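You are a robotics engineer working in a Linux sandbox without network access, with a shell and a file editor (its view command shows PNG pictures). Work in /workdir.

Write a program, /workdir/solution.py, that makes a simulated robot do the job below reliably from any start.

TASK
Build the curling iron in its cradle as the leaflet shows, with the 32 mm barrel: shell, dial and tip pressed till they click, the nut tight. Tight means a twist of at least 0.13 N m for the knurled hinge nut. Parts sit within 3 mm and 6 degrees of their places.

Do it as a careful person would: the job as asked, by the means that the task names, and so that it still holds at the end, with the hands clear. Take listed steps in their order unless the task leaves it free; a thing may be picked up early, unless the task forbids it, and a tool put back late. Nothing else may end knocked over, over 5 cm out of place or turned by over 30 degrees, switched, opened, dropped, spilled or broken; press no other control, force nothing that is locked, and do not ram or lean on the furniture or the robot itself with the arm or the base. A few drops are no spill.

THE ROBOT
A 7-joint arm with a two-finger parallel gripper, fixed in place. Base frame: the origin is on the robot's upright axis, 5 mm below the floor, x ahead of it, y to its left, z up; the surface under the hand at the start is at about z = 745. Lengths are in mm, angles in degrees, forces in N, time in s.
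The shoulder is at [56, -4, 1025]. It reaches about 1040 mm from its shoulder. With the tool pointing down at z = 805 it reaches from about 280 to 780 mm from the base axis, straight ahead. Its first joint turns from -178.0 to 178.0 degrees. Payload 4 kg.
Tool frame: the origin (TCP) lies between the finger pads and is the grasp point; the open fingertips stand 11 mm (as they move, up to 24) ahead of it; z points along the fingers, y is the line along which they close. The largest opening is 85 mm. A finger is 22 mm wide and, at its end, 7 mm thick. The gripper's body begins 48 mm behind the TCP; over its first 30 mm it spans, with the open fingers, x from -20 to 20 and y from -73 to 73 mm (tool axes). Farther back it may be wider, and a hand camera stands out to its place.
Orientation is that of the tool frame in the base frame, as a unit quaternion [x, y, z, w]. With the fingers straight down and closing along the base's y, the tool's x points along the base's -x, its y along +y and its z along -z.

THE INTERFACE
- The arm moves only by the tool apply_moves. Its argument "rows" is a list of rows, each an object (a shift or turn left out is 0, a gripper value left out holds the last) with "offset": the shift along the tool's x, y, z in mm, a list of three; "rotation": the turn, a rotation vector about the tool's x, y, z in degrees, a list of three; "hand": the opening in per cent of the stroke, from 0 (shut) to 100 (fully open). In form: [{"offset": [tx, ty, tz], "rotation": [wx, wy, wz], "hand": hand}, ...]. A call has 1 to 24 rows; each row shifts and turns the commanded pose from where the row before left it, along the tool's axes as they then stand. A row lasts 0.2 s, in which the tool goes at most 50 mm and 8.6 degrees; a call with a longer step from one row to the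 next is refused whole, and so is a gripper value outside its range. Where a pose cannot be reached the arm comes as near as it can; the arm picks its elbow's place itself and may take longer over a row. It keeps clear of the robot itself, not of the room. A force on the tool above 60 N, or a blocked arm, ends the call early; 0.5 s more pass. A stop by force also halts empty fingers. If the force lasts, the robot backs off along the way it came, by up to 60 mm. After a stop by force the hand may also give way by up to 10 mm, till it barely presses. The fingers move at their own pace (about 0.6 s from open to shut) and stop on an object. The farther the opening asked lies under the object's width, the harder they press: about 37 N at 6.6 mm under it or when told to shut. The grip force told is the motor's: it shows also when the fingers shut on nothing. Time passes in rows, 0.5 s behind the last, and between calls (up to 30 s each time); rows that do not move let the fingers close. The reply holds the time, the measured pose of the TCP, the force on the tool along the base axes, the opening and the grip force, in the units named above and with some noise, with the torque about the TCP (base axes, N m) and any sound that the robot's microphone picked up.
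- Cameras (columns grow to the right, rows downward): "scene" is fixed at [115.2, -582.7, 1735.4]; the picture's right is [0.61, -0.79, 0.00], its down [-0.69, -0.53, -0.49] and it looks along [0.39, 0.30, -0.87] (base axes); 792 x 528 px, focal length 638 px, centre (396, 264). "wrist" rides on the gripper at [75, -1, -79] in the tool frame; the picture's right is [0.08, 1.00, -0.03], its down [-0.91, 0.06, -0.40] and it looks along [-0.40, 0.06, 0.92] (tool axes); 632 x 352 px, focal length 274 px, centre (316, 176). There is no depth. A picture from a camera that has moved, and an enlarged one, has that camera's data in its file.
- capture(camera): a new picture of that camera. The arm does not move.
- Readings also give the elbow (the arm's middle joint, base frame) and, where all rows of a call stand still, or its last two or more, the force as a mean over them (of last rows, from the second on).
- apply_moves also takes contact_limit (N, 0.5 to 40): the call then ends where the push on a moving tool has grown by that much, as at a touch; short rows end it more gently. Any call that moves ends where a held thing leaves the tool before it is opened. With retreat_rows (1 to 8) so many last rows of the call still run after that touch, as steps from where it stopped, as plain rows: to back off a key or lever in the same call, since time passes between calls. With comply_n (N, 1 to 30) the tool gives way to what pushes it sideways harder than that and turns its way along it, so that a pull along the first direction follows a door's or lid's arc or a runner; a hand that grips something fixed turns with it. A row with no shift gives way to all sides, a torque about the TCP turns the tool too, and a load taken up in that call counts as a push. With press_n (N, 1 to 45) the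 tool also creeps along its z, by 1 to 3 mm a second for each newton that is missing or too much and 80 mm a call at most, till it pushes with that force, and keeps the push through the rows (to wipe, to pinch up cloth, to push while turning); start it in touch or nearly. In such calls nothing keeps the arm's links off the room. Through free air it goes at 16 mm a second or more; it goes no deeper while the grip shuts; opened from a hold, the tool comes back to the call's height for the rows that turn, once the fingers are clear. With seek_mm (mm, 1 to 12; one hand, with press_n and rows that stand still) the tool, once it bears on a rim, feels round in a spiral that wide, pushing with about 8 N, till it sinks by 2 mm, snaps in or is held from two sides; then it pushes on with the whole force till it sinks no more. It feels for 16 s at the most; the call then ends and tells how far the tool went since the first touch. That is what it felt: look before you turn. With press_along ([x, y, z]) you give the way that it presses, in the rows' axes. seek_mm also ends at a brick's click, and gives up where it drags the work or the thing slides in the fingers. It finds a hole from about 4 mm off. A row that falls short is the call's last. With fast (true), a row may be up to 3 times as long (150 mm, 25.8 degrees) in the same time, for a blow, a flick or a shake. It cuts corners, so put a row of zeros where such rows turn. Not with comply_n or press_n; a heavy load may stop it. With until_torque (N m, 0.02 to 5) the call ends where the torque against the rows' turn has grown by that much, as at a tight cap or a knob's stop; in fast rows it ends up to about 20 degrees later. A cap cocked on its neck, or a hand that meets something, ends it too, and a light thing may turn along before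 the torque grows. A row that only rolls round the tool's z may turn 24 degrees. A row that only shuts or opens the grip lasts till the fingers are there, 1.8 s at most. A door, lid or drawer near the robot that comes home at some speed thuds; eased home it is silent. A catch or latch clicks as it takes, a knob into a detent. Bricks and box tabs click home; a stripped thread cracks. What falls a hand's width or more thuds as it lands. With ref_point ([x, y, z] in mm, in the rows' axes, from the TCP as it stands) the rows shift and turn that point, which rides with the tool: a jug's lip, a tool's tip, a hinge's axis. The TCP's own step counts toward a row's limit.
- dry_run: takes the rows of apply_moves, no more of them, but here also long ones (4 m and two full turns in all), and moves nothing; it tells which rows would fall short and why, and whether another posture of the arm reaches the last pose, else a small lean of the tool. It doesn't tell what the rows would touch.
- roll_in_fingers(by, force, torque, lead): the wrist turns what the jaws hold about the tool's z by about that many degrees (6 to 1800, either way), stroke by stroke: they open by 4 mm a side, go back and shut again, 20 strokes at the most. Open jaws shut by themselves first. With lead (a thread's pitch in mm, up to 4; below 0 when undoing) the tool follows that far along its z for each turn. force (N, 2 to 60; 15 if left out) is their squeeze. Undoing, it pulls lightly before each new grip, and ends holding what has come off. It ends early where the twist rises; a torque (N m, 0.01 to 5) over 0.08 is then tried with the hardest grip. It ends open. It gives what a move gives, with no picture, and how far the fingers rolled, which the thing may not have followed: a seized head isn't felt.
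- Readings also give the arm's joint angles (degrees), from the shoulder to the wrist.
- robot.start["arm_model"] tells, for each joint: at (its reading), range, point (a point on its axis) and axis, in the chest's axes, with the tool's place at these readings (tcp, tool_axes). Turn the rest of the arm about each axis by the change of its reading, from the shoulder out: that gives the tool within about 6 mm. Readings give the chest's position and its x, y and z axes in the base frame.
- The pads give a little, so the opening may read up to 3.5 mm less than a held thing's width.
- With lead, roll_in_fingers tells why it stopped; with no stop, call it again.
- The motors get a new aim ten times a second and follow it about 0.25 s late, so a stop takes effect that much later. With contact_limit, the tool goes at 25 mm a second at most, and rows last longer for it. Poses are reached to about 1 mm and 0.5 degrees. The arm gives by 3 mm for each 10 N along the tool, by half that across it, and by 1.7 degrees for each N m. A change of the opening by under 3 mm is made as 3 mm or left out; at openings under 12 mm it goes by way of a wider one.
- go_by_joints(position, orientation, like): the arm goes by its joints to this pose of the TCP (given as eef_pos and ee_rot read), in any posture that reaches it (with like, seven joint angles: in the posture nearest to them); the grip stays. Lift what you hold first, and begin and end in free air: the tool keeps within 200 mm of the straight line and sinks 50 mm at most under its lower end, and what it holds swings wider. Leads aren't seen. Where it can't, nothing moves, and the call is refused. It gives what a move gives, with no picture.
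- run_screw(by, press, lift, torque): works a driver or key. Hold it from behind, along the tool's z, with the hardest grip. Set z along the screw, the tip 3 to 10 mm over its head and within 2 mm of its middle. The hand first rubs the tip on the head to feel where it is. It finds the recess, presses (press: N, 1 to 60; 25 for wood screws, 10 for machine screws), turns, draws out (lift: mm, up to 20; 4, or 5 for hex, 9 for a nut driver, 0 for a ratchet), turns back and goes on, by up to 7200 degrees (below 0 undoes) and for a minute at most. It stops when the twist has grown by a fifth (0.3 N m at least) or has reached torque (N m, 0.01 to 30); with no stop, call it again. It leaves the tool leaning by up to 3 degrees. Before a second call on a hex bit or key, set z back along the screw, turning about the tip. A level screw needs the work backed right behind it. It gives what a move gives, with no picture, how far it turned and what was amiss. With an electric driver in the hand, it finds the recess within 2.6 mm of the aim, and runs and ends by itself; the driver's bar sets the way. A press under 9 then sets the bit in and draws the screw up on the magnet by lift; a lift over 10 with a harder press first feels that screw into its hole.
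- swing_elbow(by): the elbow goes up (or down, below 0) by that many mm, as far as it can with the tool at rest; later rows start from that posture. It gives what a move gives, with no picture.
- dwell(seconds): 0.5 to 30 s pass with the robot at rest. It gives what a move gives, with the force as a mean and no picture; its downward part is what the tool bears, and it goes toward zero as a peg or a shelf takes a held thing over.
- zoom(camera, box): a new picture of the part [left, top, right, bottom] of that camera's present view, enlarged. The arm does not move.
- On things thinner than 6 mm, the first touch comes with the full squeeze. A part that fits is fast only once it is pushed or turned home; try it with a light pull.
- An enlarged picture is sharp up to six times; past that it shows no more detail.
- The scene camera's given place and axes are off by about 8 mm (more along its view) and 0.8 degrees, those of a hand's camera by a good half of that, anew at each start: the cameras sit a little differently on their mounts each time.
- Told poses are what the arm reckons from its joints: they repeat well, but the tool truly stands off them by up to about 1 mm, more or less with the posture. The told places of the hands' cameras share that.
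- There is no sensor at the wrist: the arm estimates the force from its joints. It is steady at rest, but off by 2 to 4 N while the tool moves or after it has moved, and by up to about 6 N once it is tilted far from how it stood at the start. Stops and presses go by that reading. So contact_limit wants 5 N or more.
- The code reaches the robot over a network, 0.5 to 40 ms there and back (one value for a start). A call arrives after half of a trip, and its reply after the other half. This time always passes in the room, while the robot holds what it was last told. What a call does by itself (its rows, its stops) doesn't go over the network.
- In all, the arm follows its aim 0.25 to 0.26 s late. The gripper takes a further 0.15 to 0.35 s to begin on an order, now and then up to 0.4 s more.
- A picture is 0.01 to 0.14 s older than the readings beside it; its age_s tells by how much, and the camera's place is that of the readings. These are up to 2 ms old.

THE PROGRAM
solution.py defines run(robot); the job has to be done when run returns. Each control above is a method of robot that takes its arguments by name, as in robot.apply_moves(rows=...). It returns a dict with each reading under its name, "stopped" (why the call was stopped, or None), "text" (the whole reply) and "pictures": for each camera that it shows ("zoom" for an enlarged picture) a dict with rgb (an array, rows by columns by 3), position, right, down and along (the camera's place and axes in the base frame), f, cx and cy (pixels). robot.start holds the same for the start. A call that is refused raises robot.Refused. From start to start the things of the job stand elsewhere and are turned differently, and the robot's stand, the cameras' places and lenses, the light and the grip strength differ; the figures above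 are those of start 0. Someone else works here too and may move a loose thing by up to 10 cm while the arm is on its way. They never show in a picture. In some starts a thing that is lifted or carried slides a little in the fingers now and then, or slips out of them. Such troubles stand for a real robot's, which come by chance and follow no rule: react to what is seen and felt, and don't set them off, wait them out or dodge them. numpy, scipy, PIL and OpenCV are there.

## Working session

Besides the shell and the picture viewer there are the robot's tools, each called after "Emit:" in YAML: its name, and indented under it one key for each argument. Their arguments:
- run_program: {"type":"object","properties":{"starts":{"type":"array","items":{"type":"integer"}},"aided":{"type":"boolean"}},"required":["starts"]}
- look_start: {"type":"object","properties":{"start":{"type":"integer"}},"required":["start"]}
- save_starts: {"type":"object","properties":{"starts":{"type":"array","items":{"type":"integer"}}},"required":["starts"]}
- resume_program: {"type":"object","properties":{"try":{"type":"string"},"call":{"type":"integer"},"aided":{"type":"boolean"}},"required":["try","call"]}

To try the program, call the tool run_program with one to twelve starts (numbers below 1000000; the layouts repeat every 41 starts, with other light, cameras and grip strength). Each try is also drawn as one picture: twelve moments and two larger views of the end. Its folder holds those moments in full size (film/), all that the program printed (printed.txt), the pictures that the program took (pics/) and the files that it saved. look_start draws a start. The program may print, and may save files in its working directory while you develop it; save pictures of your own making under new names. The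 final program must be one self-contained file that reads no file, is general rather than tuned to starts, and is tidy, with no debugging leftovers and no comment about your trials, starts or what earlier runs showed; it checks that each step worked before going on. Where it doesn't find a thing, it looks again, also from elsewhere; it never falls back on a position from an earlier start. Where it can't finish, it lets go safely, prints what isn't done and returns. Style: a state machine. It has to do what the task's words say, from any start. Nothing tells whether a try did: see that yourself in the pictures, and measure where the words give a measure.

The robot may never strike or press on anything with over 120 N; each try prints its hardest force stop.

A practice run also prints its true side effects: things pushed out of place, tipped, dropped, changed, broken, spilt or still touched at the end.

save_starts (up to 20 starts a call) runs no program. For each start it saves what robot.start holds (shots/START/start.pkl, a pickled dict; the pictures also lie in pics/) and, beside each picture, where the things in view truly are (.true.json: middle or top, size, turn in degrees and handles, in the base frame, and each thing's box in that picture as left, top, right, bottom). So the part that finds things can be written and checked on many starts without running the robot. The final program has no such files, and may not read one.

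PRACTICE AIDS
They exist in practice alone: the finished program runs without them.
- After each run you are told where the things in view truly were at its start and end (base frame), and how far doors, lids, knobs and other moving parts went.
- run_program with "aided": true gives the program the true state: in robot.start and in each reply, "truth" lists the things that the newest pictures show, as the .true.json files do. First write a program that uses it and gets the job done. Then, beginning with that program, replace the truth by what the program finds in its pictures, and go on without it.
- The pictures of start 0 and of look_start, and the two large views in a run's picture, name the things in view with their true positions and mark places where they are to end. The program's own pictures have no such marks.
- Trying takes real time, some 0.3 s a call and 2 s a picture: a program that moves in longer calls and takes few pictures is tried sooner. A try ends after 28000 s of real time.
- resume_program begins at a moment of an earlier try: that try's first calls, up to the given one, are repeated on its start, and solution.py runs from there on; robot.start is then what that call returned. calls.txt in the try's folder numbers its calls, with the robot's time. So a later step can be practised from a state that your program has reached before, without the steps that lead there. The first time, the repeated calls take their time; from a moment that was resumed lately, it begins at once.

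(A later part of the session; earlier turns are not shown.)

```bash
cd /workdir && cat src/models.py src/find.py src/parts.py
```

```text
# ---------------------------------------------------------------- the things of the job
# Each stands on its z = 0, with x toward the cord end of the finished iron.

def guide(shape, lo, hi, inner, outer, top, axis=0):
    """A wall on the cradle's plate with a lead-in on its inner side."""
    lead = inner + 1.45 * np.sign(outer - inner)
    shape.prism([(inner, 8), (outer, 8), (outer, top), (lead, top), (inner, top - 3.8)], lo, hi, axis)


def cradle_shape():
    s = Shape(3).box(-170, 199.4, -65.6, 39.4, 0, 8).box(-28.4, 170.2, -18.5, 18.5, 8, 16.8)
    for k in (-1, 1):
        guide(s, 3.6, 25.6, k * 18.35, k * 24.5, 30)
        guide(s, 145.8, 167.6, k * 18.35, k * 24.5, 30)
        guide(s, 114.85, 134.7, k * 9.9 - 44, k * 13.4 - 44, 40.2)
        s.box(-7, -1, k * 12.1, k * 19.9, 16.8, 27.5)
    guide(s, -18.5, 18.5, 170, 176.2, 24.6, axis=1)
    s.box(114.85, 134.7, -53.9, -34.1, 8, 30).box(-125.7, -105.9, -7.75, 7.75, 8, 17)
    for x in (-181, 210.4):
        s.box(x - 11, x + 11, -24.5, -1.7, 0, 3.6).rod((x, -13.1, 3.6), (x, -13.1, 6.6), 4.7)
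    return s


def stud(shape):
    return shape.lathe((-102.35, 0, 0), Z, [(5.2, 3), (48.2, 3), (49.2, 2)])


def dial_shaft(shape):
    return shape.lathe((-29.6, 0, 0), Z, [(16.2, 3), (34.6, 3), (35.6, 2)])


def lower_shell_shape():
    s = Shape().box(-81.15, 81.15, -12.4, 12.4, 0, 8.35)
    for k in (-1, 1):
        bend = [(k * (13.8 + 4.2 * np.sin(a)), 4.2 - 4.2 * np.cos(a)) for a in np.linspace(0, np.pi / 2, 5)]
        s.prism([(k * 12.4, 0), *bend, (k * 18, 17), (k * 12.4, 17)], -85.2, 85.2, 0)
        s.rod((-85.2, k * 13.8, 4.2), (85.2, k * 13.8, 4.2), 4.2)
        s.box(k * 85.2, k * 81.15, -7.9, 7.9, 0, 9.3)
        for j in (-1, 1):
            s.box(j * 85.2, j * 81.15, k * 7.9, k * 12.4, 0, 17)
    s.box(-58.7, -56.4, -12.4, 12.4, 8.35, 14.8).box(55.3, 57.6, -12.4, 12.4, 8.35, 14.8)
    s.box(-112.6, -85.2, -10.7, 10.7, 0, 5.2)
    return stud(s)


def barrel_shape(radius=16):
    z = radius + .5
    s = Shape().box(-14, 12.9, -10.9, 10.9, z - 11.7, z + 16.8).ring((0, 0, z + 16.8), Z, 3.6)
    angles, corner = np.arange(6) * np.pi / 3, (radius + .3) / np.sin(np.pi / 3)
    s.prism(np.c_[corner * np.cos(angles), z + corner * np.sin(angles)], -23, -14, 0)
    s.lathe((0, 0, z), X, [(-143.3, radius - 1), (-142.3, radius), (-23, radius)])
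    s.lathe((0, 0, z), X, [(-154.4, 7.9), (-143.3, 7.9)])
    return s.box(12.9, 21.9, -5.6, 5.6, z - 6, z + 6).box(21.9, 42.2, -11.7, 11.7, z - 8.2, z + 8.2)


def board_shape():
    s = Shape().box(-54.7, 54.7, -11.8, 11.8, 0, 1.6).box(-10, 13.2, -8.7, 8.7, 1.6, 18.8)
    dial_shaft(s).box(-38.4, -20.8, -7.85, 7.85, 1.6, 16.2)
    s.box(24.7, 36.3, -5.8, 5.8, 1.6, 11.3).lathe((30.5, 0, 0), Z, [(11.3, 1.85), (19.9, 1.85)])
    for k, y in product((-1, 1), (-7, 0, 7)):
        s.mark(k * 45, k * 50.8, y - 1, y + 1, 2.2)
    return s


def swivel_shape():
    s = Shape(1.2).box(-10.3, 10.3, -11.55, 11.55, 0, 17.6)
    return s.lathe((0, 0, 9.2), X, [(10.3, 6.9), (24.4, 6.9), (26.4, 8.5), (41, 8.5)])


def button_shape():
    return Shape(1).lathe((0, 0, 0), Z, [(0, 9), (2.8, 9), (2.8, 5.9), (18, 5.9), (19, 4.9)]).ring((0, 0, 0), Z, 2.1)


def upper_shell_shape():
    side = [(18, 0), (18, 9.6), (15.8, 14.8), (10.6, 17)]
    s = Shape().prism(side + [(-y, z) for y, z in side[::-1]], -85.1, 85.1, 0, edges=False)
    for k in (-1, 1):
        s.lathe((0, k * 10.6, 9.6), X, [(-85.1, 7.4), (85.1, 7.4)], rims=False)
        s.line((k * 85.1, -10.6, 17), (k * 85.1, 10.6, 17)).line((-85.1, k * 18, 0), (85.1, k * 18, 0))
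        for j in (-1, 1):
            s.line(*[(k * 85.1, j * y, z) for y, z in side])
    return s.ring((-30, 0, 17), Z, 4).ring((30, 0, 17), Z, 7).mark(61, 67.2, -9.15, 9.15, 17.4)


def dial_shape():
    return Shape(1).lathe((0, 0, 0), Z, [(0, 10.4), (14, 10.4)]).ring((0, 0, 0), Z, 3.2).ring((0, 0, 0), Z, 3.4)


def pointer_shape():
    return Shape(.3).box(-9.1, -1.7, -.85, .85, 14, 14.5)


def clamp_shape():
    s = Shape().lathe((0, 0, 0), Z, [(20.8, 10), (25, 10)]).ring((0, 0, 25), Z, 3.45)
    s.lathe((0, -44, 8.5), X, [(78.2, 3.9), (85.5, 8.5), (177.4, 8.5), (183.6, 5.8)])
    wire = [(7, -16.5, 22.9), (13.6, -30.2, 22.7), (47, -44, 8.5), (78.2, -44, 8.5)]
    for a, b in zip(wire, wire[1:]):
        s.rod(a, b, 2.7)
    s.prism([(-8, -1.4), (-39, 5.4), (-39, 11.6), (-8, 8)], 20.8, 25)
    s.box(9, 20.5, -3.6, 3.6, 20.8, 25, at=flat(yaw=-66.6))
    arc = np.radians(np.linspace(-10.5, 63.6, 5))
    outer, inner = (np.c_[r * np.cos(arc), 3.5 + r * np.sin(arc)] for r in (18.8, 17.3))
    for i in range(4):
        s.prism([outer[i], outer[i + 1], inner[i + 1], inner[i]], -137.3, -27.5, 0, edges=False)
    for x in (-137.3, -27.5):
        s.line(*[(x, *p) for p in outer])
    for p in (outer[0], outer[-1], inner[0], inner[-1]):
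        s.line((-137.3, *p), (-27.5, *p))
    return s


def nut_shape():
    s = Shape(1).lathe((0, 0, 0), Z, [(4.6, 11), (14, 10.65)]).ring((0, 0, 14), Z, 3.1)
    return s.lathe((0, 0, 0), Z, [(0, 7), (4.6, 7)]).ring((0, 0, 0), Z, 3.1)


def tip_shape():
    s = Shape(1).lathe((0, 0, 15.75), X, [(-12.9, 11.6), (-7.4, 15.75), (12.9, 15.75)], rims=False)
    for x, radius in ((-12.9, 11.6), (12.9, 15.75), (12.9, 8.35)):
        s.ring((x, 0, 15.75), X, radius)
    return s


def leaflet_shape():
    s = Shape(8).prism([(-96.5, 0), (97, 0), (55, 265)], -210, 210, 0, edges=False)
    return s.line((-210, 55, 265), (-210, -96.5, 1), (210, -96.5, 1), (210, 55, 265), (-210, 55, 265))


def fingertips(gap):
    """How far the fingertips stand ahead of the TCP at this opening."""
    return np.interp(gap, (13, 25, 42, 59, 85), (24.3, 23.6, 21.5, 18.3, 11.3))


@lru_cache(None)
def hand_shape(gap):
    """The fingers with their linkage and the gripper's body, in the tool frame."""
    s, tip, g = Shape(), fingertips(gap), gap / 2
    for k in (-1, 1):
        s.box(-11.5, 11.5, k * (g - .6), k * (g + 6.7), tip - 37.5, tip + .3, edges=False)
        s.box(-7.5, 7.5, k * (g + 6), k * (g + 13), tip - 46, tip - 8, edges=False)
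        knuckle = [(g, tip - 43), (g + 13, tip - 43), (24, -85), (4, -85)]
        link = [(g + 13, tip - 45), (g + 28, tip - 45), (58 + .35 * g, tip - 78), (58 + .35 * g, -95), (30, -95)]
        for outline, half in ((knuckle, 19.5), (link, 13.5)):
            s.prism([(k * y, z) for y, z in outline], -half, half, 0, edges=False)
    s.box(40, 104, -22, 22, -125, -90, edges=False).box(40, 95, -48, 48, -185, -135, edges=False)
    return s.box(-20, 20, -38, 38, -80, -48, edges=False).box(-40, 40, -45, 45, -350, -78, edges=False)


# ---------------------------------------------------------------- finding things on the table

BLACK, RED, BRASS, GREEN, BLUE, GREY = range(6)


def colours(rgb, span):
    """How much each pixel looks like each of the six colours; black is what is dark and narrower than the span."""
    r, g, b = np.log(rgb + 12).transpose(2, 0, 1)
    light = np.maximum(np.maximum(r, g), b)
    tint = light - np.minimum(np.minimum(r, g), b)
    dark = cv2.morphologyEx(light, cv2.MORPH_CLOSE, np.ones((span, span))) - light
    signs = [np.minimum(dark - .4, .6 - tint), r - g - .2, np.minimum(g - b - .1, .2 + r - g),
             np.minimum(g - r - .15, g - b), np.minimum(b - r - .3, b - g - .1), np.minimum(.45 - tint, .8 - dark)]
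    return np.clip(np.stack(signs) * 4, 0, 1)


def table_outline(shots, cradle):
    """The outline of the table's top: of the largest patch that has the colour seen round the cradle."""
    x, y = np.meshgrid(np.arange(-400, 1200, 10.), np.arange(-1200, 900, 10.))
    ground = np.c_[x.ravel(), y.ravel(), np.full(x.size, cradle[2, 3])]
    weights = np.array([shot.shows(ground) / norm(ground - shot.cam[:3, 3]) ** 4 for shot in shots])[..., None]
    seen = np.array([shot.sample(shot.project(ground.reshape(*x.shape, 3)), 2).reshape(-1, 3) for shot in shots])
    r, g, b = np.log((weights * seen).sum(0) / (weights.sum(0) + 1e-20) + 12).T
    tint = np.c_[r - g, b - g, g / 5]
    near = abs(CRADLE.shape.distance(apply(inv(cradle), ground)) - 40) < 30
    alike = np.uint8(norm(tint - np.median(tint[near], 0)) < .11).reshape(x.shape)
    patches = cv2.connectedComponents(cv2.morphologyEx(alike, cv2.MORPH_OPEN, np.ones((3, 3))))[1].ravel()
    return cv2.convexHull(np.float32(ground[patches == np.bincount(patches[patches > 0]).argmax(), :2]))


class Chart:
    """What a set of shots shows over a part of the table: colours and level edges, height by height."""

    CELL = 2        # mm
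    RIM = 50        # cells of blank margin round a layer
    SPAN = 440      # how far from its camera a shot is used

    def __init__(self, shots, table, outline, corner, size):
        self.shots, self.table, self.outline, self.corner = shots, table, outline, np.array(corner, float)
        self.cells = tuple(int(s / self.CELL) for s in size)
        self.views, self.layers = [self._from_above(shot) for shot in shots], {}

    def _from_above(self, shot):
        """The colours, edges and weight that a shot gives to the table round its camera, as whole numbers."""
        eye = shot.cam[:3, 3]
        x, y = np.meshgrid(*[np.arange(-self.SPAN, self.SPAN, self.CELL)] * 2)
        ground = np.dstack([x + eye[0], y + eye[1], 0 * x + self.table])
        rgb = shot.sample(shot.project(ground), .5)
        slope = [cv2.Sobel(np.log(rgb + 12), -1, i, 1 - i) for i in (1, 0)]
        edge = np.sum((slope[0] + 1j * slope[1]) ** 2, 2)
        edge /= cv2.dilate(abs(edge), np.ones((3, 3))) + .06
        sparse = ground[2::4, 2::4]
        steep = (eye[2] - self.table) / norm(sparse - eye)
        weight = shot.shows(sparse.reshape(-1, 3)).reshape(steep.shape) * steep ** 3
        weight = cv2.resize(cv2.erode(np.float32(1000 * weight), np.ones((3, 3))), x.shape)
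        return eye, [np.int16(channel * weight) for channel in (*colours(rgb, 29), edge.real, edge.imag, 1)]

    def layer(self, height, step):
        """Six colours and eight directions of edges at one height, in per cent and in cells of the step."""
        if (height, step) not in self.layers:
            total = np.zeros((9, *self.cells[::-1]), np.int16)
            for eye, channels in self.views:
                scale = 1 - height / (eye[2] - self.table)
                warp = np.c_[scale * np.eye(2), (eye[:2] - scale * self.SPAN - self.corner) / self.CELL]
                for plane, channel in zip(total, channels):
                    plane += cv2.warpAffine(channel, warp, self.cells)
            k, weight = step // self.CELL, np.float32(total[-1] + 200) / 100
            *tints, real, imag = [cv2.GaussianBlur(c / weight, (0, 0), .55 * k)[::k, ::k] for c in total[:-1]]
            edges = (k ** .6 * (real * np.cos(a) + imag * np.sin(a)) for a in np.arange(8) * np.pi / 4)
            self.layers[height, step] = [np.pad(np.int8(np.clip(c, -127, 127).round()), self.RIM)
                                         for c in chain(tints, edges)]
        return self.layers[height, step]

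    def view_of(self, thing, T):
        """The shot that shows a thing at this pose best."""
        cloud = apply(T, thing.shape.cloud)
        return max(self.shots, key=lambda s: s.shows(cloud, 10).mean() / norm(s.cam[:3, 3] - cloud.mean(0)) ** .5)

    def candidates(self, thing, taken=(), face=np.eye(4), count=7):
        """The likeliest poses of a thing that rests like the face, where no (shape, pose) is taken."""
        eye = 1e5 * face[2, :3]
        P, D = thing.shape.edges(eye)
        P, D, hidden = apply(face, P), D @ face[:3, :3].T, thing.shape.hides(P, eye)
        level = np.flatnonzero((abs(D[:, 2]) < .5) & ~hidden & (P[:, 2] < 100))
        level = level[::max(1, len(level) // 70)]
        radius = norm(P[:, :2]).max()
        step = 2 if radius < 60 else 4 if radius < 200 else 6
        rim = self.RIM
        tints, spots = zip(*thing.colours)
        points = np.vstack([P[level], apply(face, spots)])
        layers = [self.layer(int(round(z / 3 / step) * 3 * step), step) for z in points[:, 2]]
        ny, nx = np.array(layers[0][0].shape) - 2 * rim
        best, best_yaw = np.zeros((2, ny, nx), np.float32)
        for yaw in np.arange(0, 360, 360 if thing.spins(face) else np.degrees(1.4 * step / radius)):
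            bins = 6 + np.round((heading(D[level].T) + 90 + yaw) / 22.5).astype(int) % 8
            cells = np.round(apply(flat(yaw=yaw), points)[:, :2] / step).astype(int) + rim
            sums = np.zeros((2, ny, nx), np.int16)
            for layer, channel, (x, y) in zip(layers, [*bins, *tints], cells):
                sums[int(channel < 6)] += layer[channel][y:y + ny, x:x + nx]
            score = sums[0] / np.float32(100 * len(level)) * (sums[1] / np.float32(100 * len(tints)) + .15)
            best_yaw[score > best] = yaw
            best = np.maximum(best, score)
        if self.outline is not None:
            best *= cv2.fillConvexPoly(0 * best + .4, np.int32((self.outline - self.corner) / step), 1)
        found = []
        while best.max() > .03 and len(found) < count * (1 if any(fit.share > .55 for _, fit in found) else 3):
            y, x = np.unravel_index(best.argmax(), best.shape)
            T = flat(*self.corner + step * np.array([x, y]), self.table, best_yaw[y, x])
            if not covered(thing, T @ face, taken):
                fit = match(self.shots, thing, [T @ flat(yaw=yaw) @ face for yaw in thing.flips])
                found.append((best[y, x] * fit.share ** 2, fit))
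            cv2.circle(best, (int(x), int(y)), 7, -1, -1)
        return [fit.pose for _, fit in sorted(found, key=lambda pair: -pair[0])]


def inland(outline, points):
    """How far these points lie within an outline, at least."""
    return min(cv2.pointPolygonTest(outline, p[:2], True) for p in points)


def covered(thing, T, taken):
    """Whether much of a thing at this pose would lie in or under one of the taken (shape, pose)."""
    cloud = apply(T, thing.shape.cloud)
    cloud = (cloud + np.r_[cloud.mean(0)[:2], cloud[:, 2].min()] * (.1, .1, 2)) / (1.1, 1.1, 3)
    for shape, K in taken:
        local = apply(inv(K), cloud)
        if np.mean(shape.hides(local, 1e4 * K[2, :3]) | (shape.distance(local) < 0)) > thing.overlap:
            return True
    return False


def match(shots, thing, poses):
    """The best fit of a thing that rests within a few mm of one of these poses; the first is the likeliest."""
    shots = [s for s in shots if s.shows(apply(poses[0], thing.shape.cloud)).mean() > .15]
    shots = sorted(shots, key=lambda s: norm((s.cam - poses[0])[:3, 3]) / s.f)[:3]
    fits = []
    for T in poses:
        level = flat(*T[:3, 3], heading(T[:, 0]))
        turn = 0 if thing.spins(T) else 280 / max(16, norm(thing.shape.hull[:, :2]).max())
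        T = search(shots, thing.shape, T, (7, 6, 0, 0, 0, turn), level)
        fit = refine(shots, thing.shape, T, (3, 3, .2, 0, 0, turn), level)
        fits.append(fit._replace(share=fit.share * min(1, fit.count / 80)))
    return max(fits, key=lambda fit: .3 * np.log(fit.count * fit.share + 1)
               - (1 - fit.share) * (1 + .15 * (fit is not fits[0]) + .35 * (tilt(fit.pose) > 20)))


def match_perched(shots, thing, T):
    """Fits of a thing that lies about this pose on uneven ground, so that it may lean far."""
    middle, turn, fits = pose(thing.shape.cloud.mean(0)), min(15, 350 / norm(thing.shape.hull).max()), []
    spin = not thing.round
    for roll in range(-45, 46, 15):
        K = moved(T, T @ middle, (0, 0, 0, roll, 0, 0))
        for reach in (1, .5):
            K = search(shots, thing.shape, K, reach * np.array([3, 8, 8, 0, 2 * turn, spin * turn]), K @ middle)
            fit = refine(shots, thing.shape, K, (5, 5, 5, 9, 5, 5 * spin), K @ middle, widths=(2, 1.2, .6))
            K = fit.pose
        fits.append(fit)
    return fits


def by_pointer(shot, T):
    """The dial's pose, turned so that the dark line on its top points along its -x."""
    angles = np.arange(0, 360, .5)
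    rays = np.c_[np.cos(np.radians(angles)), np.sin(np.radians(angles)), 0 * angles]
    points = rays[:, None] * np.linspace(4, 8.5, 12)[:, None] + 14 * Z
    light = shot.sample(shot.project(apply(T, points)), 1).mean((1, 2))
    dip = np.roll(light, 30) + np.roll(light, -30) - 2 * light
    dip = sum(np.roll(dip, k) for k in range(-8, 9))
    line, rough = pointer_shape(), T @ flat(yaw=angles[dip.argmax()] + 180)
    fine = refine([shot], line, rough, (1, 1, 0, 0, 0, 10), widths=(.6, .3, .2)).pose
    return T @ flat(yaw=heading((inv(T) @ fine)[:, 0]))


# ---------------------------------------------------------------- how each part is found, taken and put in

# A grip: where the fingertips go in the part's frame, the width there, and the headings that the camera may have.
Grip = namedtuple('Grip', 'point width yaws')
ALONG, ASLANT = (0, 180), (0, 180, 25, -25, 155, 205)
ANY = tuple(sorted(range(0, 360, 15), key=lambda yaw: abs((yaw + 90) % 180 - 90)))


@dataclass(eq=False)
class Thing:
    name: str
    shape: Shape
    colours: list = ()      # (colour, point) that it shows from above
    sure: float = .74       # the share of its edges that a close picture meets at least
    axis: tuple = (0, 0, 0)     # about which it is round
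    flips: tuple = (0,)     # turns at which it looks much the same from afar
    faces: tuple = ()       # (roll, pitch) of the other ways in which it may lie
    margin: float = 0       # room to keep from it beyond the usual
    overlap: float = .3     # the share of it that may reach over another thing

    def spins(self, T):
        """Whether it looks the same from all sides at this pose."""
        return abs(T[2, :3] @ self.axis) > .9

    @property
    def round(self):
        return self.spins(np.eye(4))

    def middle(self, T):
        """The level frame under the middle of the thing at this pose."""
        hull = self.shape.hull
        return flat(*apply(T, (hull.min(0) + hull.max(0)) / 2)[:2], apply(T, hull)[:, 2].min(), heading(T[:, 0]))

    def resting(self, R, up):
        """Its pose on the ground at the origin, tipped from the orientation R till this direction of it points up."""
        T = pose(R=rot(tipping(R @ up, Z)) @ R)
        return pose(-self.middle(T)[:3, 3]) @ T

    @cached_property
    def tumbled(self):
        """Its poses at the origin on its other faces."""
        return [self.resting(R, R[2]) for R in (rot(pitch * Y) @ rot(roll * X) for roll, pitch in self.faces)]

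    def variants(self, T):
        """This pose, and the other ways in which the thing may lie at that place."""
        upright = T if tilt(T) < 20 else self.middle(T) @ self.resting(np.eye(3), Z)
        poses = [T] + [upright @ flat(yaw=yaw) for yaw in self.flips if yaw or upright is not T]
        small = norm(self.shape.hull).max() < 50
        for face in self.tumbled:
            step = 360 if self.spins(face) else 30 if small else 180
            poses += [self.middle(T) @ flat(0, y, 0, yaw) @ face
                      for yaw in range(0, 360, step) for y in ((0,) if small else (-6, 6))]
        return poses


@dataclass(eq=False)
class Part(Thing):
    host: Thing = None      # what it goes onto
    seat: tuple = ()        # its place in the host's frame
    peg: Shape = None       # the piece of the host to aim by, where the rest is hidden
    play: tuple = ()        # how far the host may have shifted and turned since it was measured
    way: tuple = (0, 0, -1)     # the direction in which it goes to its seat
    entry: float = 12       # this far short of the seat it is still clear of everything
    rest: float = 0         # this far short of the seat the fastening takes over
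    snug: float = 5         # this far short of the seat it may begin to need a firmer push
    fastening: str = 'release'
    forces: tuple = (15, 35)    # the pushes that are tried till it sits or clicks
    top: tuple = ()         # where the shut fingers may press it down
    slack: float = 0        # by how much to turn it where it doesn't go in
    sag: tuple = (0, 0)     # how far it may roll and pitch in the fingers
    grips: tuple = ()       # grips with which it can be put in
    handles: tuple = ()     # further grips, only to bring it to a better place
    waist: tuple = ()       # where a long part is taken when it lies on another face
    swings: tuple = ((40, 75), (35, 75), (50, 80), (30, 80), (55, 75), (20, 75))    # (lean, turn) to set it upright


def spots(colour, a, b, n):
    return [(colour, p) for p in np.linspace(a, b, n)]


def cross(colour, radius, z):
    return spots(colour, (-radius, 0, z), (radius, 0, z), 2) + spots(colour, (0, -radius, z), (0, radius, z), 2)


def barrel_looks(radius, collar):
    return barrel_shape(radius), (spots(BRASS, (-135, -8, 1.7 * radius), (-30, 8, 1.7 * radius), 5)
                                  + spots(collar, (-18.5, -7, 2 * radius), (-18.5, 7, 2 * radius), 5))


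SHIFT = (1.5, 1.5, 0, 0, 0, 0)
CRADLE = Thing('cradle', cradle_shape(), spots(GREY, (-160, -25, 8), (190, -25, 8), 6))
LEAFLET = Thing('leaflet', leaflet_shape(), margin=10, colours=(
    spots(BLACK, (120, -68, 50), (180, -68, 50), 4) + spots(BLACK, (-30, -66, 55), (15, -72, 43), 4)))
COLUMN = Thing('robot', Shape().lathe((0, 0, 0), Z, [(0, 75), (400, 75)]), margin=10)
THIN_BARREL, THICK_BARREL = SPARES = [
    Part(f'{size} mm barrel', *barrel_looks(size / 2, collar),
         handles=[Grip((-60, 0, 5), size, ALONG), Grip((3, 0, 14), 21.8, ALONG), Grip((-110, 0, 5), size, ALONG)])
    for size, collar in ((25, BLUE), (38, GREEN))]

LOWER = Part('lower shell', lower_shell_shape(), spots(BLACK, (-95, 0, 8), (80, 0, 8), 8),
             flips=ALONG, faces=((90, 0), (-90, 0), (115, 0), (-115, 0), (180, 10)),
             host=CRADLE, seat=(84.5, 0, 16.8), entry=17, rest=1, top=(0, 0, 8.35), slack=.2, sag=(0, .5),
             grips=[Grip((x, 0, 3), 36, ALONG) for x in (-8, -25, 10, -42)],
             handles=[Grip((-102.35, 0, 20), 6, ANY), Grip((35, 0, 3), 36, ALONG)],
             waist=(-8, 0, 8.5), swings=[(0, 45), (25, 70)])
BARREL = Part('32 mm barrel', *barrel_looks(16, RED), faces=[(roll, 0) for roll in (60, -60, 115, -115, 180)],
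              host=LOWER, seat=(-102.05, 0, .4), entry=48, top=(-30, 0, 32.5), slack=.9, sag=(0, .5),
              grips=[Grip((3, 0, 14), 21.8, (180,))], handles=[Grip((-60, 0, 5), 32, ALONG)],
              waist=(-60, 0, 16.5), swings=[(20, 42)])
BOARD = Part('board', board_shape(),
             spots(GREEN, (-42, 0, 2), (42, 0, 2), 2) + spots(BLUE, (-30, -5, 16), (-30, 5, 16), 2)
             + [(BLACK, (2, 0, 18))], faces=((100, 0), (-100, 0)),
             host=LOWER, seat=(-.5, 0, 8.35), entry=13, top=(1.6, 0, 18.8), slack=.4, sag=(0, .5),
             grips=[Grip((1.6, 0, 10.5), 17.4, ALONG)], handles=[Grip((-29.6, 0, 21), 6, ANY)],
             waist=(1.6, 0, 9.4), swings=[(0, 45), (10, 55)])
SWIVEL = Part('swivel', swivel_shape(), spots(GREY, (-5, 0, 17), (35, 0, 17), 4),
              flips=(0, 90, 180, 270), faces=((90, 6), (0, -90)),
              host=LOWER, seat=(69.3, 0, 8.35), entry=13, top=(-6, 0, 17.6), slack=.9, forces=(6, 6),
              grips=[Grip((0, 0, 10.2), 23.1, ALONG)],
              handles=[Grip((0, 0, 3), 23.1, ASLANT), Grip((33, 0, 2), 17, ASLANT),
                       Grip((15.3, 0, 3), 51.3, (90, 270))])
BUTTON = Part('button', button_shape(), spots(RED, (0, 0, 6), (0, 0, 18), 2),
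              axis=(0, 0, 1), faces=((101.5, 0), (180, 0)),
              host=BOARD, seat=(30.5, 0, 12.1), play=(.8, .8, 0, 0, 0, .3),
              entry=11, rest=7, fastening='twist', top=(0, 0, 19), forces=(15,),
              grips=[Grip((0, 0, 8), 11.8, ANY)])
UPPER = Part('upper shell', upper_shell_shape(), spots(BLACK, (-75, 9, 16), (75, 9, 16), 8),
             flips=ALONG, faces=((90, 0), (-90, 0), (180, 0)),
             host=LOWER, seat=(0, 0, 17.4), slack=.2,
             entry=31, snug=7.6, rest=1.6, fastening='press', top=(2, 0, 17), forces=(12, 20, 30, 40),
             grips=[Grip((x, 0, 2.5), 35.6, ALONG) for x in (0, -15, 15, -30)],
             handles=[Grip((0, 0, 2.5), 35.6, (15, -15, 165, 195, 30, -30, 150, 210))],
             waist=(0, 0, 8.5), swings=[(0, 45)])
DIAL = Part('dial', dial_shape(), cross(GREY, 7, 12), axis=(0, 0, 1), faces=((90, 0), (180, 0)),
            host=BOARD, seat=(-29.6, 0, 26.3), peg=dial_shaft(Shape(.7)), play=SHIFT,
            entry=13, rest=3, fastening='press', top=(0, 0, 14), forces=(12, 20, 30, 40),
            grips=[Grip((0, 0, 2.5), 21.5, ANY)])
CLAMP = Part('clamp', clamp_shape(),
             spots(BLACK, (90, -44, 14), (175, -44, 14), 6) + spots(BRASS, (-130, 14, 14), (-30, 14, 14), 3),
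             sure=.7, overlap=.6, faces=((180, 3), (-94.5, 14.6)),
             host=LOWER, seat=(-102.35, 0, 13), peg=stud(Shape(.7)), play=SHIFT,
             entry=34, rest=14, fastening='lay', sag=(.5, .5),
             grips=[Grip((62, -44, 2), 5.4, (180,))],
             handles=[Grip((62, -44, 2), 5.4, (0,)), Grip((100, -44, 2), 17, ALONG)],
             waist=(62, -44, 8.5), swings=((40, 80), (30, 75)))
NUT = Part('nut', nut_shape(), cross(BRASS, 7, 12), axis=(0, 0, 1), faces=((90, 0), (180, 0)),
           host=LOWER, seat=(-102.35, 0, 38.6), peg=stud(Shape(.7)), play=SHIFT,
           entry=14, rest=7, fastening='screw',
           grips=[Grip((0, 0, 4.5), 21.5, ANY)])
TIP = Part('tip', tip_shape(), cross(BLACK, 8, 20), sure=.72,
           axis=(1, 0, 0), flips=tuple(range(0, 360, 45)), faces=((0, 90), (0, -90)),
           host=BARREL, seat=(-156.2, 0, .75), play=(.8, .5, 0, 0, 0, 2.5), way=(1, 0, 0),
           entry=14, rest=3, fastening='press', forces=(10, 15, 20, 25),
           grips=[Grip((0, 0, 6), 31.5, (0,))],
           handles=[Grip((0, 0, 6), 31.5, (180,)), Grip((0, 0, 6), 25.8, (90, 270))])

STEPS = [LOWER, BARREL, BOARD, SWIVEL, BUTTON, UPPER, DIAL, CLAMP, NUT, TIP]
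PLAINEST_FIRST = [BARREL, THICK_BARREL, THIN_BARREL, BOARD, CLAMP, LOWER, UPPER, BUTTON, NUT, TIP, DIAL, SWIVEL]
```

```bash
cd /workdir && sed -n 1,400p src/job.py
```

```text
# ---------------------------------------------------------------- the job

NUT_TORQUE = .26    # N m; twice what counts as tight, since the arm only estimates it
PATIENCE = 10       # setbacks with one part before the job is given up


class Job:
    """A state machine: each state is a method that returns the next state, or raises Trouble."""

    def __init__(self, robot):
        self.arm = Arm(robot)
        self.bench = Bench(self.arm.kinematics)
        self.todo = list(STEPS)
        self.overview = []      # the newest shots of the whole table
        self.side = 1           # which way round the camera looked for them
        self.grasp = None       # how the part is, or is to be, taken
        self.held = None        # the pose of the held part in the tool frame
        self.goal = None        # the tool's pose at which the part is gripped, or is in its seat
        self.last_seen = self.arm.pose      # where to begin looking for a part that is gone
        self.failed = []        # grasps that went wrong
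        self.missed = []        # poses at which the part wasn't, on a closer look
        self.setbacks = 0
        self.faults = set()     # parts that were put in, but are not as they should be

    @property
    def part(self):
        return self.todo[0]

    @property
    def early(self):
        """Whether the part is taken before its turn, only to put it aside."""
        return self.part in self.todo[1:]

    def next_part(self):
        self.todo.pop(0)
        self.setbacks, self.missed = 0, []

    def forget_part(self):
        self.last_seen = self.bench.at.pop(self.part)
        self.missed.append(self.last_seen)

    def run(self):
        state = self.find_cradle
        while state:
            try:
                state = state()
            except Exception as trouble:    # also a refused call; nothing may leave a part hanging in the fingers
                print(f'{state.__name__}: {trouble}')
                self.setbacks += 1
                state = None if state == self.finish else self.recover if self.setbacks < PATIENCE + 3 else self.finish
        undone = ', '.join(part.name for part in STEPS if part in (*self.faults, *self.todo))
        print(f'Not done: {undone}.' if undone else 'The curling iron is built.')

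    # ------------------------------------------------------------ moving and looking

    def load(self):
        """What rides with the tool, as (shape, pose in the tool frame)."""
        hand = [(hand_shape(round(self.arm.gap)), np.eye(4))]
        return hand if self.held is None else hand + [(self.part.shape, self.held)]

    def travel(self, T):
        """Go to a pose over all that is in the way; gently, if something is held."""
        arm = self.arm
        if arm.contorted and self.held is None:
            self.unwind()
        for path in self.bench.route(arm.aim, T, self.load()):
            if self.held is not None:
                path = [S for A, B in zip([arm.aim, *path], path) for S in straight(A, B, 22, 8)]
            if norm(change(arm.aim, path[-1])) > 1:
                arm.follow(path)
        arm.raise_elbow()

    def unwind(self):
        """Go high up, and there into the usual posture."""
        arm, k, height = self.arm, self.arm.kinematics, self.bench.table + 350
        arm.climb(height)
        arm.jump(k.from_polar((470, k.polar(arm.aim)[1], height, -30, 0, 0)))

    def behind(self, shots, thing):
        """These shots, with all that may hide the thing in them."""
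        hand, *held = [(shape, self.arm.pose @ T) for shape, T in self.load()]
        for shot in shots:
            shot.hiders = [hand] + (held if thing in self.bench.at else []) + self.bench.others(thing, COLUMN)
        return shots

    def close_ups(self, thing, T, margin=6, piece=None):
        return self.behind(self.arm.shots(apply(T, (piece or thing.shape).cloud), margin), thing)

    def overlook(self, radius, azimuth):
        """A picture from high above, with the camera looking sideways."""
        self.travel(self.arm.kinematics.from_polar((radius, azimuth, self.bench.table + 380, 90 * self.side, 0, 0)))
        return self.arm.shot()

    def survey(self):
        """Pictures of the whole table, from the other side each time."""
        self.side = -self.side
        self.arm.shut()
        self.overview = [self.overlook(560, azimuth + 8 * self.side) for azimuth in range(65, -101, -15)]

    def chart(self, shots, corner=(-180, -1020), size=(1224, 1728)):
        for shot in shots:
            shot.cam = shot.told @ self.arm.camera_fix
            shot.hiders[1:] = [(LEAFLET.shape, self.bench.at[LEAFLET])] if LEAFLET in self.bench.at else []
        return Chart(shots, self.bench.table, self.bench.outline, corner, size)

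    def chart_cradle(self, shots, height=0):
        plate = apply(self.bench.at[CRADLE], CRADLE.shape.hull[4:8])
        return Chart(shots, plate[0, 2] + height, np.float32(plate[:, :2]), plate.mean(0)[:2] - 210, (420, 420))

    def spot(self, *things):
        """Find large things in the pictures of the whole table."""
        bench = self.bench
        bench.at.pop(LEAFLET, None)
        chart = self.chart(self.overview, (100, -900), (900, 1260))
        for thing in things:
            found = chart.candidates(thing, bench.others(thing))[:4]
            shares = [fit_alone(chart.view_of(thing, T), thing.shape, T).share + .1 * (T is found[0]) for T in found]
            if max(shares, default=0) < .55:
                raise Trouble(f'the {thing.name} is not in sight')
            bench.at[thing] = found[np.argmax(shares)]

    def locate(self, thing, chart, face=np.eye(4)):
        """Look at the likeliest places of a thing in enlarged pictures, and give the best fit."""
        best, taken = Fit(None, 0, 0, None), self.bench.others(thing)
        for T in chart.candidates(thing, taken, face)[:3]:
            view = chart.view_of(thing, T)
            if best.share < thing.sure and view.shows(apply(T, thing.shape.cloud)).any():
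                self.travel(view.hiders[0][1])
                fit = match(self.close_ups(thing, T, 35 if len(thing.flips) > 1 else 15), thing, thing.variants(T))
                doubt = .15 * sum([tilt(fit.pose) > 20, inland(chart.outline, [thing.middle(fit.pose)[:, 3]]) < 0,
                                   self.bench.room(thing.shape, fit.pose, thing, LEAFLET) < -3,
                                   *(norm((fit.pose - K)[:3, 3]) < 6 for K in self.missed)])
                if fit.share - doubt > best.share and not covered(thing, fit.pose, taken):
                    best = fit._replace(share=fit.share - doubt)
        return best

    def track_down(self, thing, chart):
        """The best fit of a thing that may lie on any face, on the table or on the plate of the cradle."""
        best = Fit(None, 0, 0, None)
        for ground, face in product((chart, self.chart_cradle(chart.shots)), (np.eye(4), *thing.tumbled)):
            if best.share < thing.sure:
                best = max(best, self.locate(thing, ground, face), key=lambda fit: fit.share)
        return best

    def note(self, thing, fit):
        """Take a fit for the thing's place if it is good enough to be worth a closer look."""
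        if fit.share > thing.sure - .22:
            self.bench.at[thing] = fit.pose

    def sight(self, poses):
        """Measure the part where it was last seen. Tells whether it lies there, in one of these poses."""
        part = self.part
        shots = self.close_ups(part, poses[0])
        fit = match(shots, part, poses)
        if fit.share > part.sure:
            self.bench.at[part] = by_pointer(shots[0], fit.pose) if part is DIAL and tilt(fit.pose) < 20 else fit.pose
        return fit.share > part.sure

    def sight_cradle(self):
        """Measure the cradle from this posture of the arm, and with it all that is built so far."""
        at = self.bench.at
        fit = refine(self.behind([self.arm.shot()], CRADLE), CRADLE.shape, at[CRADLE], (.7, .7, .5, 0, 0, .1))
        shift = fit.pose @ inv(at[CRADLE])
        for thing in [CRADLE, *(part for part in STEPS if part not in self.todo)]:
            at[thing] = shift @ at[thing]

    def sight_host(self):
        """Measure what the held part goes onto."""
        part, T = self.part, self.bench.at[self.part.host]
        shape = part.peg or part.host.shape
        shots = self.close_ups(part.host, T, piece=part.peg)
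        fit = refine(shots, shape, search(shots, shape, T, part.play), part.play)
        if fit.share > .7:
            self.bench.at[part.host] = fit.pose

    def sight_held(self):
        """Measure the part in the fingers. Tells how far it has slid there, as six numbers in the tool frame."""
        part = self.part
        shots, tool = self.close_ups(part, self.arm.pose @ self.held), self.arm.pose
        for shot in shots:
            shot.cam = shots[-1].cam
        T, pads, (roll, pitch), spin = tool @ self.held, tool @ flat(z=18), part.sag, .2 * (not part.round)
        fit = refine(shots, part.shape, T, (1, .3, 0, roll, pitch, spin), pads)
        T = search(shots, part.shape, T, (6, 0, 6, 24 * roll, 6, 0), pads)
        loose = refine(shots, part.shape, T, (3, .3, 3, 6 * roll, 3, spin), pads, widths=(2, 1.2, .6, .3))
        slid = np.zeros(6)
        if loose.share > fit.share + .08:
            fit, slid = loose, change(tool @ self.held, loose.pose, pads)
        if fit.share < .5:
            raise Trouble(f'the {part.name} does not lie in the fingers as it should')
        self.held = inv(tool) @ (by_pointer(shots[0], fit.pose) if part is DIAL else fit.pose)
        return slid

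    def from_two_sides(self, part, T):
        """The fit of a part that lies on the cradle within a few mm and degrees of this pose."""
        at, local, shots = self.bench.at, inv(self.bench.at[CRADLE]) @ T, []
        outward = np.sign(at[CRADLE][:3, 1] @ (at[CRADLE][:3, 3] - self.arm.kinematics.column))
        middle = apply(local, part.shape.cloud)[:, 0].mean()
        for x, y in ((-50, -62), (50, -12)):
            self.travel(at[CRADLE] @ down((middle + x, y * outward, 130), 90 * outward))
            if not shots:
                self.sight_cradle()
            shots += self.close_ups(part, T)
        T, turn = at[CRADLE] @ local, 250 / norm(part.shape.hull).max()
        starts = [T, search(shots, part.shape, T, (3, 3, 6, 0, turn, 0))]
        return max((refine(shots, part.shape, T, (3, 3, 3, 1, 3, 2 * (not part.round))) for T in starts),
                   key=lambda fit: fit.share)

    def sight_built(self, part, leeway=1):
        """Measure a part that is put in. Tells whether it is in its place, and whether it lies flush."""
        fit = self.from_two_sides(part, self.seat(part))
        at, seat = self.bench.at, self.seat(part)
        off, d = apply(fit.pose, part.shape.hull) - apply(seat, part.shape.hull), change(seat, fit.pose)
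        placed = fit.share > part.sure - .1 and norm(off.mean(0)) < 3.3 * leeway and norm(d[3:]) < 6 * leeway
        flush = placed and off[:, 2].max() < 2 and abs(d[4]) < 3
        at[part] = moved(seat, seat, d * (1, 1, 0, 0, 0, 1)) if placed else fit.pose
        return placed, flush

    def sight_pointer(self):
        """By how much the dial is turned on its shaft."""
        T = self.bench.at[DIAL]
        return change(self.seat(DIAL), by_pointer(self.close_ups(DIAL, T)[0], T))[5]

    def press_down(self, part, force):
        """Press on a part that is put in, with the shut fingers. A light touch also draws it to its seat's middle."""
        arm = self.arm
        arm.shut()
        above = raised(self.seat(part) @ down(part.top, 180), fingertips(0) + 14)
        self.travel(above)
        arm.line(raised(above, -18), step=1.6, contact_limit=6)
        if force > 6:
            arm.push(-Z, force)
        else:
            arm.line(flat(*1.5 * (self.seat(part) - self.bench.at[part])[:2, 3]) @ arm.aim, step=.5)
        arm.line(raised(above, 30), step=9)

    def prop_boot(self):
        """Wedge the shut fingers under the swivel's boot, lift it, and let it down level."""
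        arm, bench = self.arm, self.bench
        for yaw in (0, -15, 15, -30, 30):
            end = self.seat(SWIVEL) @ flat(41, yaw=yaw)
            under = end @ down((-3, 0, -5), 180, 40) @ flat(-11, 0, -fingertips(0))
            beside, above = (moved(under, end, (x, 0, z, 0, 0, 0)) for x, z in ((7, 0), (32, 28)))
            if bench.reaches(under, above, raised(above, 60)) and bench.room(hand_shape(0), beside, SWIVEL) > 0:
                self.travel(above)
                if arm.line(beside, step=6, contact_limit=8):
                    arm.line(under, step=1.5, contact_limit=6)
                    for T, step in ((raised(arm.aim, 5), 1), (arm.aim, .3), (beside, .3)):
                        arm.line(T, step=step)
                arm.line(above, step=6)
                return

    def make_sit(self, part):
        """Look at a part that is put in, and press it down where it stands proud. Tells whether it is in its place."""
        placed, flush = self.sight_built(part, 1.6 if part is CLAMP else 1)     # the nut is going to level the clamp
        for force in part.forces:
            off = change(self.seat(part), self.bench.at[part])
            if part.top and norm(off[:2]) < 3 and (not flush or part is SWIVEL and off[0] > .4):
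                self.press_down(part, force)
                placed, flush = self.sight_built(part)
        return placed

    def seat(self, part):
        return self.bench.at[part.host] @ pose(part.seat)

    def goal_for(self, held):
        """The tool's pose with the part in its seat; button and nut go in with the camera toward the tip."""
        seat = self.seat(self.part)
        if self.part in (BUTTON, NUT):
            seat = seat @ flat(yaw=180 - heading(inv(held)[:, 0]))
        return seat @ inv(held)

    def drawback(self, grasp):
        """What speaks against a grasp: that it went wrong before, or that the arm can't put the part in with it."""
        cost = 30 * sum(grasp is other for other in self.failed)
        if grasp.final and not self.early:
            goal = self.goal_for(inv(grasp.tool))
            above = raised(goal, 70)
            cost += 60 * (self.bench.room(hand_shape(grasp.opening), above) < 14 or not self.bench.reaches(goal, above))
        return cost

    @property
    def way(self):
        return self.bench.at[self.part.host][:3, :3] @ self.part.way

    def short_of_goal(self, distance):
        return pose(-distance * self.way) @ self.goal

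    @property
    def missing(self):
        """How far the held part still is from its seat."""
        return (self.goal - self.arm.pose)[:3, 3] @ self.way

    @property
    def astray(self):
        """How far the tool is to the side of its way to the goal."""
        return (self.arm.pose - self.short_of_goal(self.missing))[:3, 3]

    @property
    def clicked(self):
        return 'snap' in self.arm.heard

    # ------------------------------------------------------------ states

    def find_cradle(self):
        arm, bench = self.arm, self.bench
        self.unwind()
        self.survey()
        self.spot(CRADLE, LEAFLET)
        T = search(self.overview, CRADLE.shape, bench.at[CRADLE], (8, 8, 12, 0, 0, 1.5))
        bench.at[CRADLE] = refine(self.overview, CRADLE.shape, T, (9, 9, 9, 0, 0, 2), widths=(3, 2, 1)).pose
        return self.calibrate_camera

    def calibrate_camera(self):
        arm, bench = self.arm, self.bench
        middle = apply(bench.at[CRADLE], (30, -25, 130))
        azimuth = heading(middle - arm.kinematics.column)
        arm.open(85)
        shots = []
        for spin, pitch in ((-145, 0), (-90, 22), (-90, -22), (-30, 0), (30, 0), (90, 22), (90, -22), (145, 0)):
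            self.travel(down(middle, azimuth + spin, pitch))
            shots.append(arm.shot())
        T, fix, share = calibrate(shots, CRADLE.shape, bench.at[CRADLE], arm.camera_fix)
        if share < .7:
            raise Trouble('the cradle is not where it seemed to be')
        arm.camera_fix, bench.table, bench.at[CRADLE] = fix, T[2, 3], T
        arm.shut()
        return self.take_stock

    def take_stock(self):
        bench = self.bench
        self.spot(LEAFLET)
        bench.outline = table_outline(self.overview, bench.at[CRADLE])
        chart = self.chart(self.overview)
        for thing in PLAINEST_FIRST:
            self.note(thing, self.locate(thing, chart))
        missing = [thing for thing in PLAINEST_FIRST if thing not in bench.at]
        if missing:
            self.survey()
            chart = self.chart(self.overview)
        for thing in missing:
            self.note(thing, self.track_down(thing, chart))
        self.todo[-1:-1] = [spare for spare in SPARES
                            if spare in bench.at and bench.off_lane(spare, bench.at[spare]) < 2]
        if CLAMP in bench.at and bench.spans_cradle(CLAMP):
            self.todo.insert(0, CLAMP)
        return self.approach

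    def look_for_part(self):
        """Look round the place where the part was last, then over the whole table."""
        last = self.last_seen
        radius, azimuth, *_ = self.arm.kinematics.polar(down(last[:3, 3], 0))
        self.arm.shut()
        if self.arm.gap > 3 and self.grasp:     # the part has clung to a pad
            self.held = inv(self.grasp.tool)
            return self.set_down
        shots = [self.overlook(np.clip(radius, 350, 560), azimuth + turn * self.side) for turn in (-10, 5, 20)]
        fit = self.track_down(self.part, self.chart(shots, last[:2, 3] - 300, (600, 600)))
        if fit.share < self.part.sure:
            self.survey()
            fit = max(fit, self.track_down(self.part, self.chart(self.overview)), key=lambda fit: fit.share)
        self.note(self.part, fit)
        return self.approach if fit.share > self.part.sure else self.look_on_work

    def look_on_work(self):
        """A part that fell onto the work may lie at any height there, and askew."""
        bench, part = self.bench, self.part
        shots = []
        for x in (-60, 130):
            self.travel(bench.at[CRADLE] @ down((x, -40, 190), 90))
            shots += self.behind([self.arm.shot()], part)
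        charts = [self.chart_cradle(shots, height) for height in range(6, 50, 8)]
        poses = [T for chart in charts for T in chart.candidates(part, bench.others(part), count=3)[:1]]
        fits = [fit for T in poses for fit in match_perched(shots, part, T)]
        fits.sort(key=lambda fit: -fit.share ** 3 * fit.count)
        for T in [fit.pose for fit in fits[:2]] + ([self.seat(part)] if part.host else []):
            fit = self.from_two_sides(part, T)
            if fit.share > part.sure + .05 and fit.count > 60:
                bench.at[part] = fit.pose
                break
        if part not in bench.at:
            raise Trouble(f'the {part.name} is not in sight')
        return self.approach

    def approach(self):
        arm, bench, part = self.arm, self.bench, self.part
        if part not in bench.at:
            return self.look_for_part
        if self.early and not bench.spans_cradle(part):
            self.next_part()
            return self.approach
        self.grasp = bench.grasp(part, bench.at[part], drawback=self.drawback)
        if not self.grasp:
            self.forget_part()
            raise Trouble(f'the {part.name} cannot be reached')
        arm.open(self.grasp.opening)
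        self.goal = bench.at[part] @ self.grasp.tool
        self.travel(backed(self.goal, 90))
        for near in (False, True):
```

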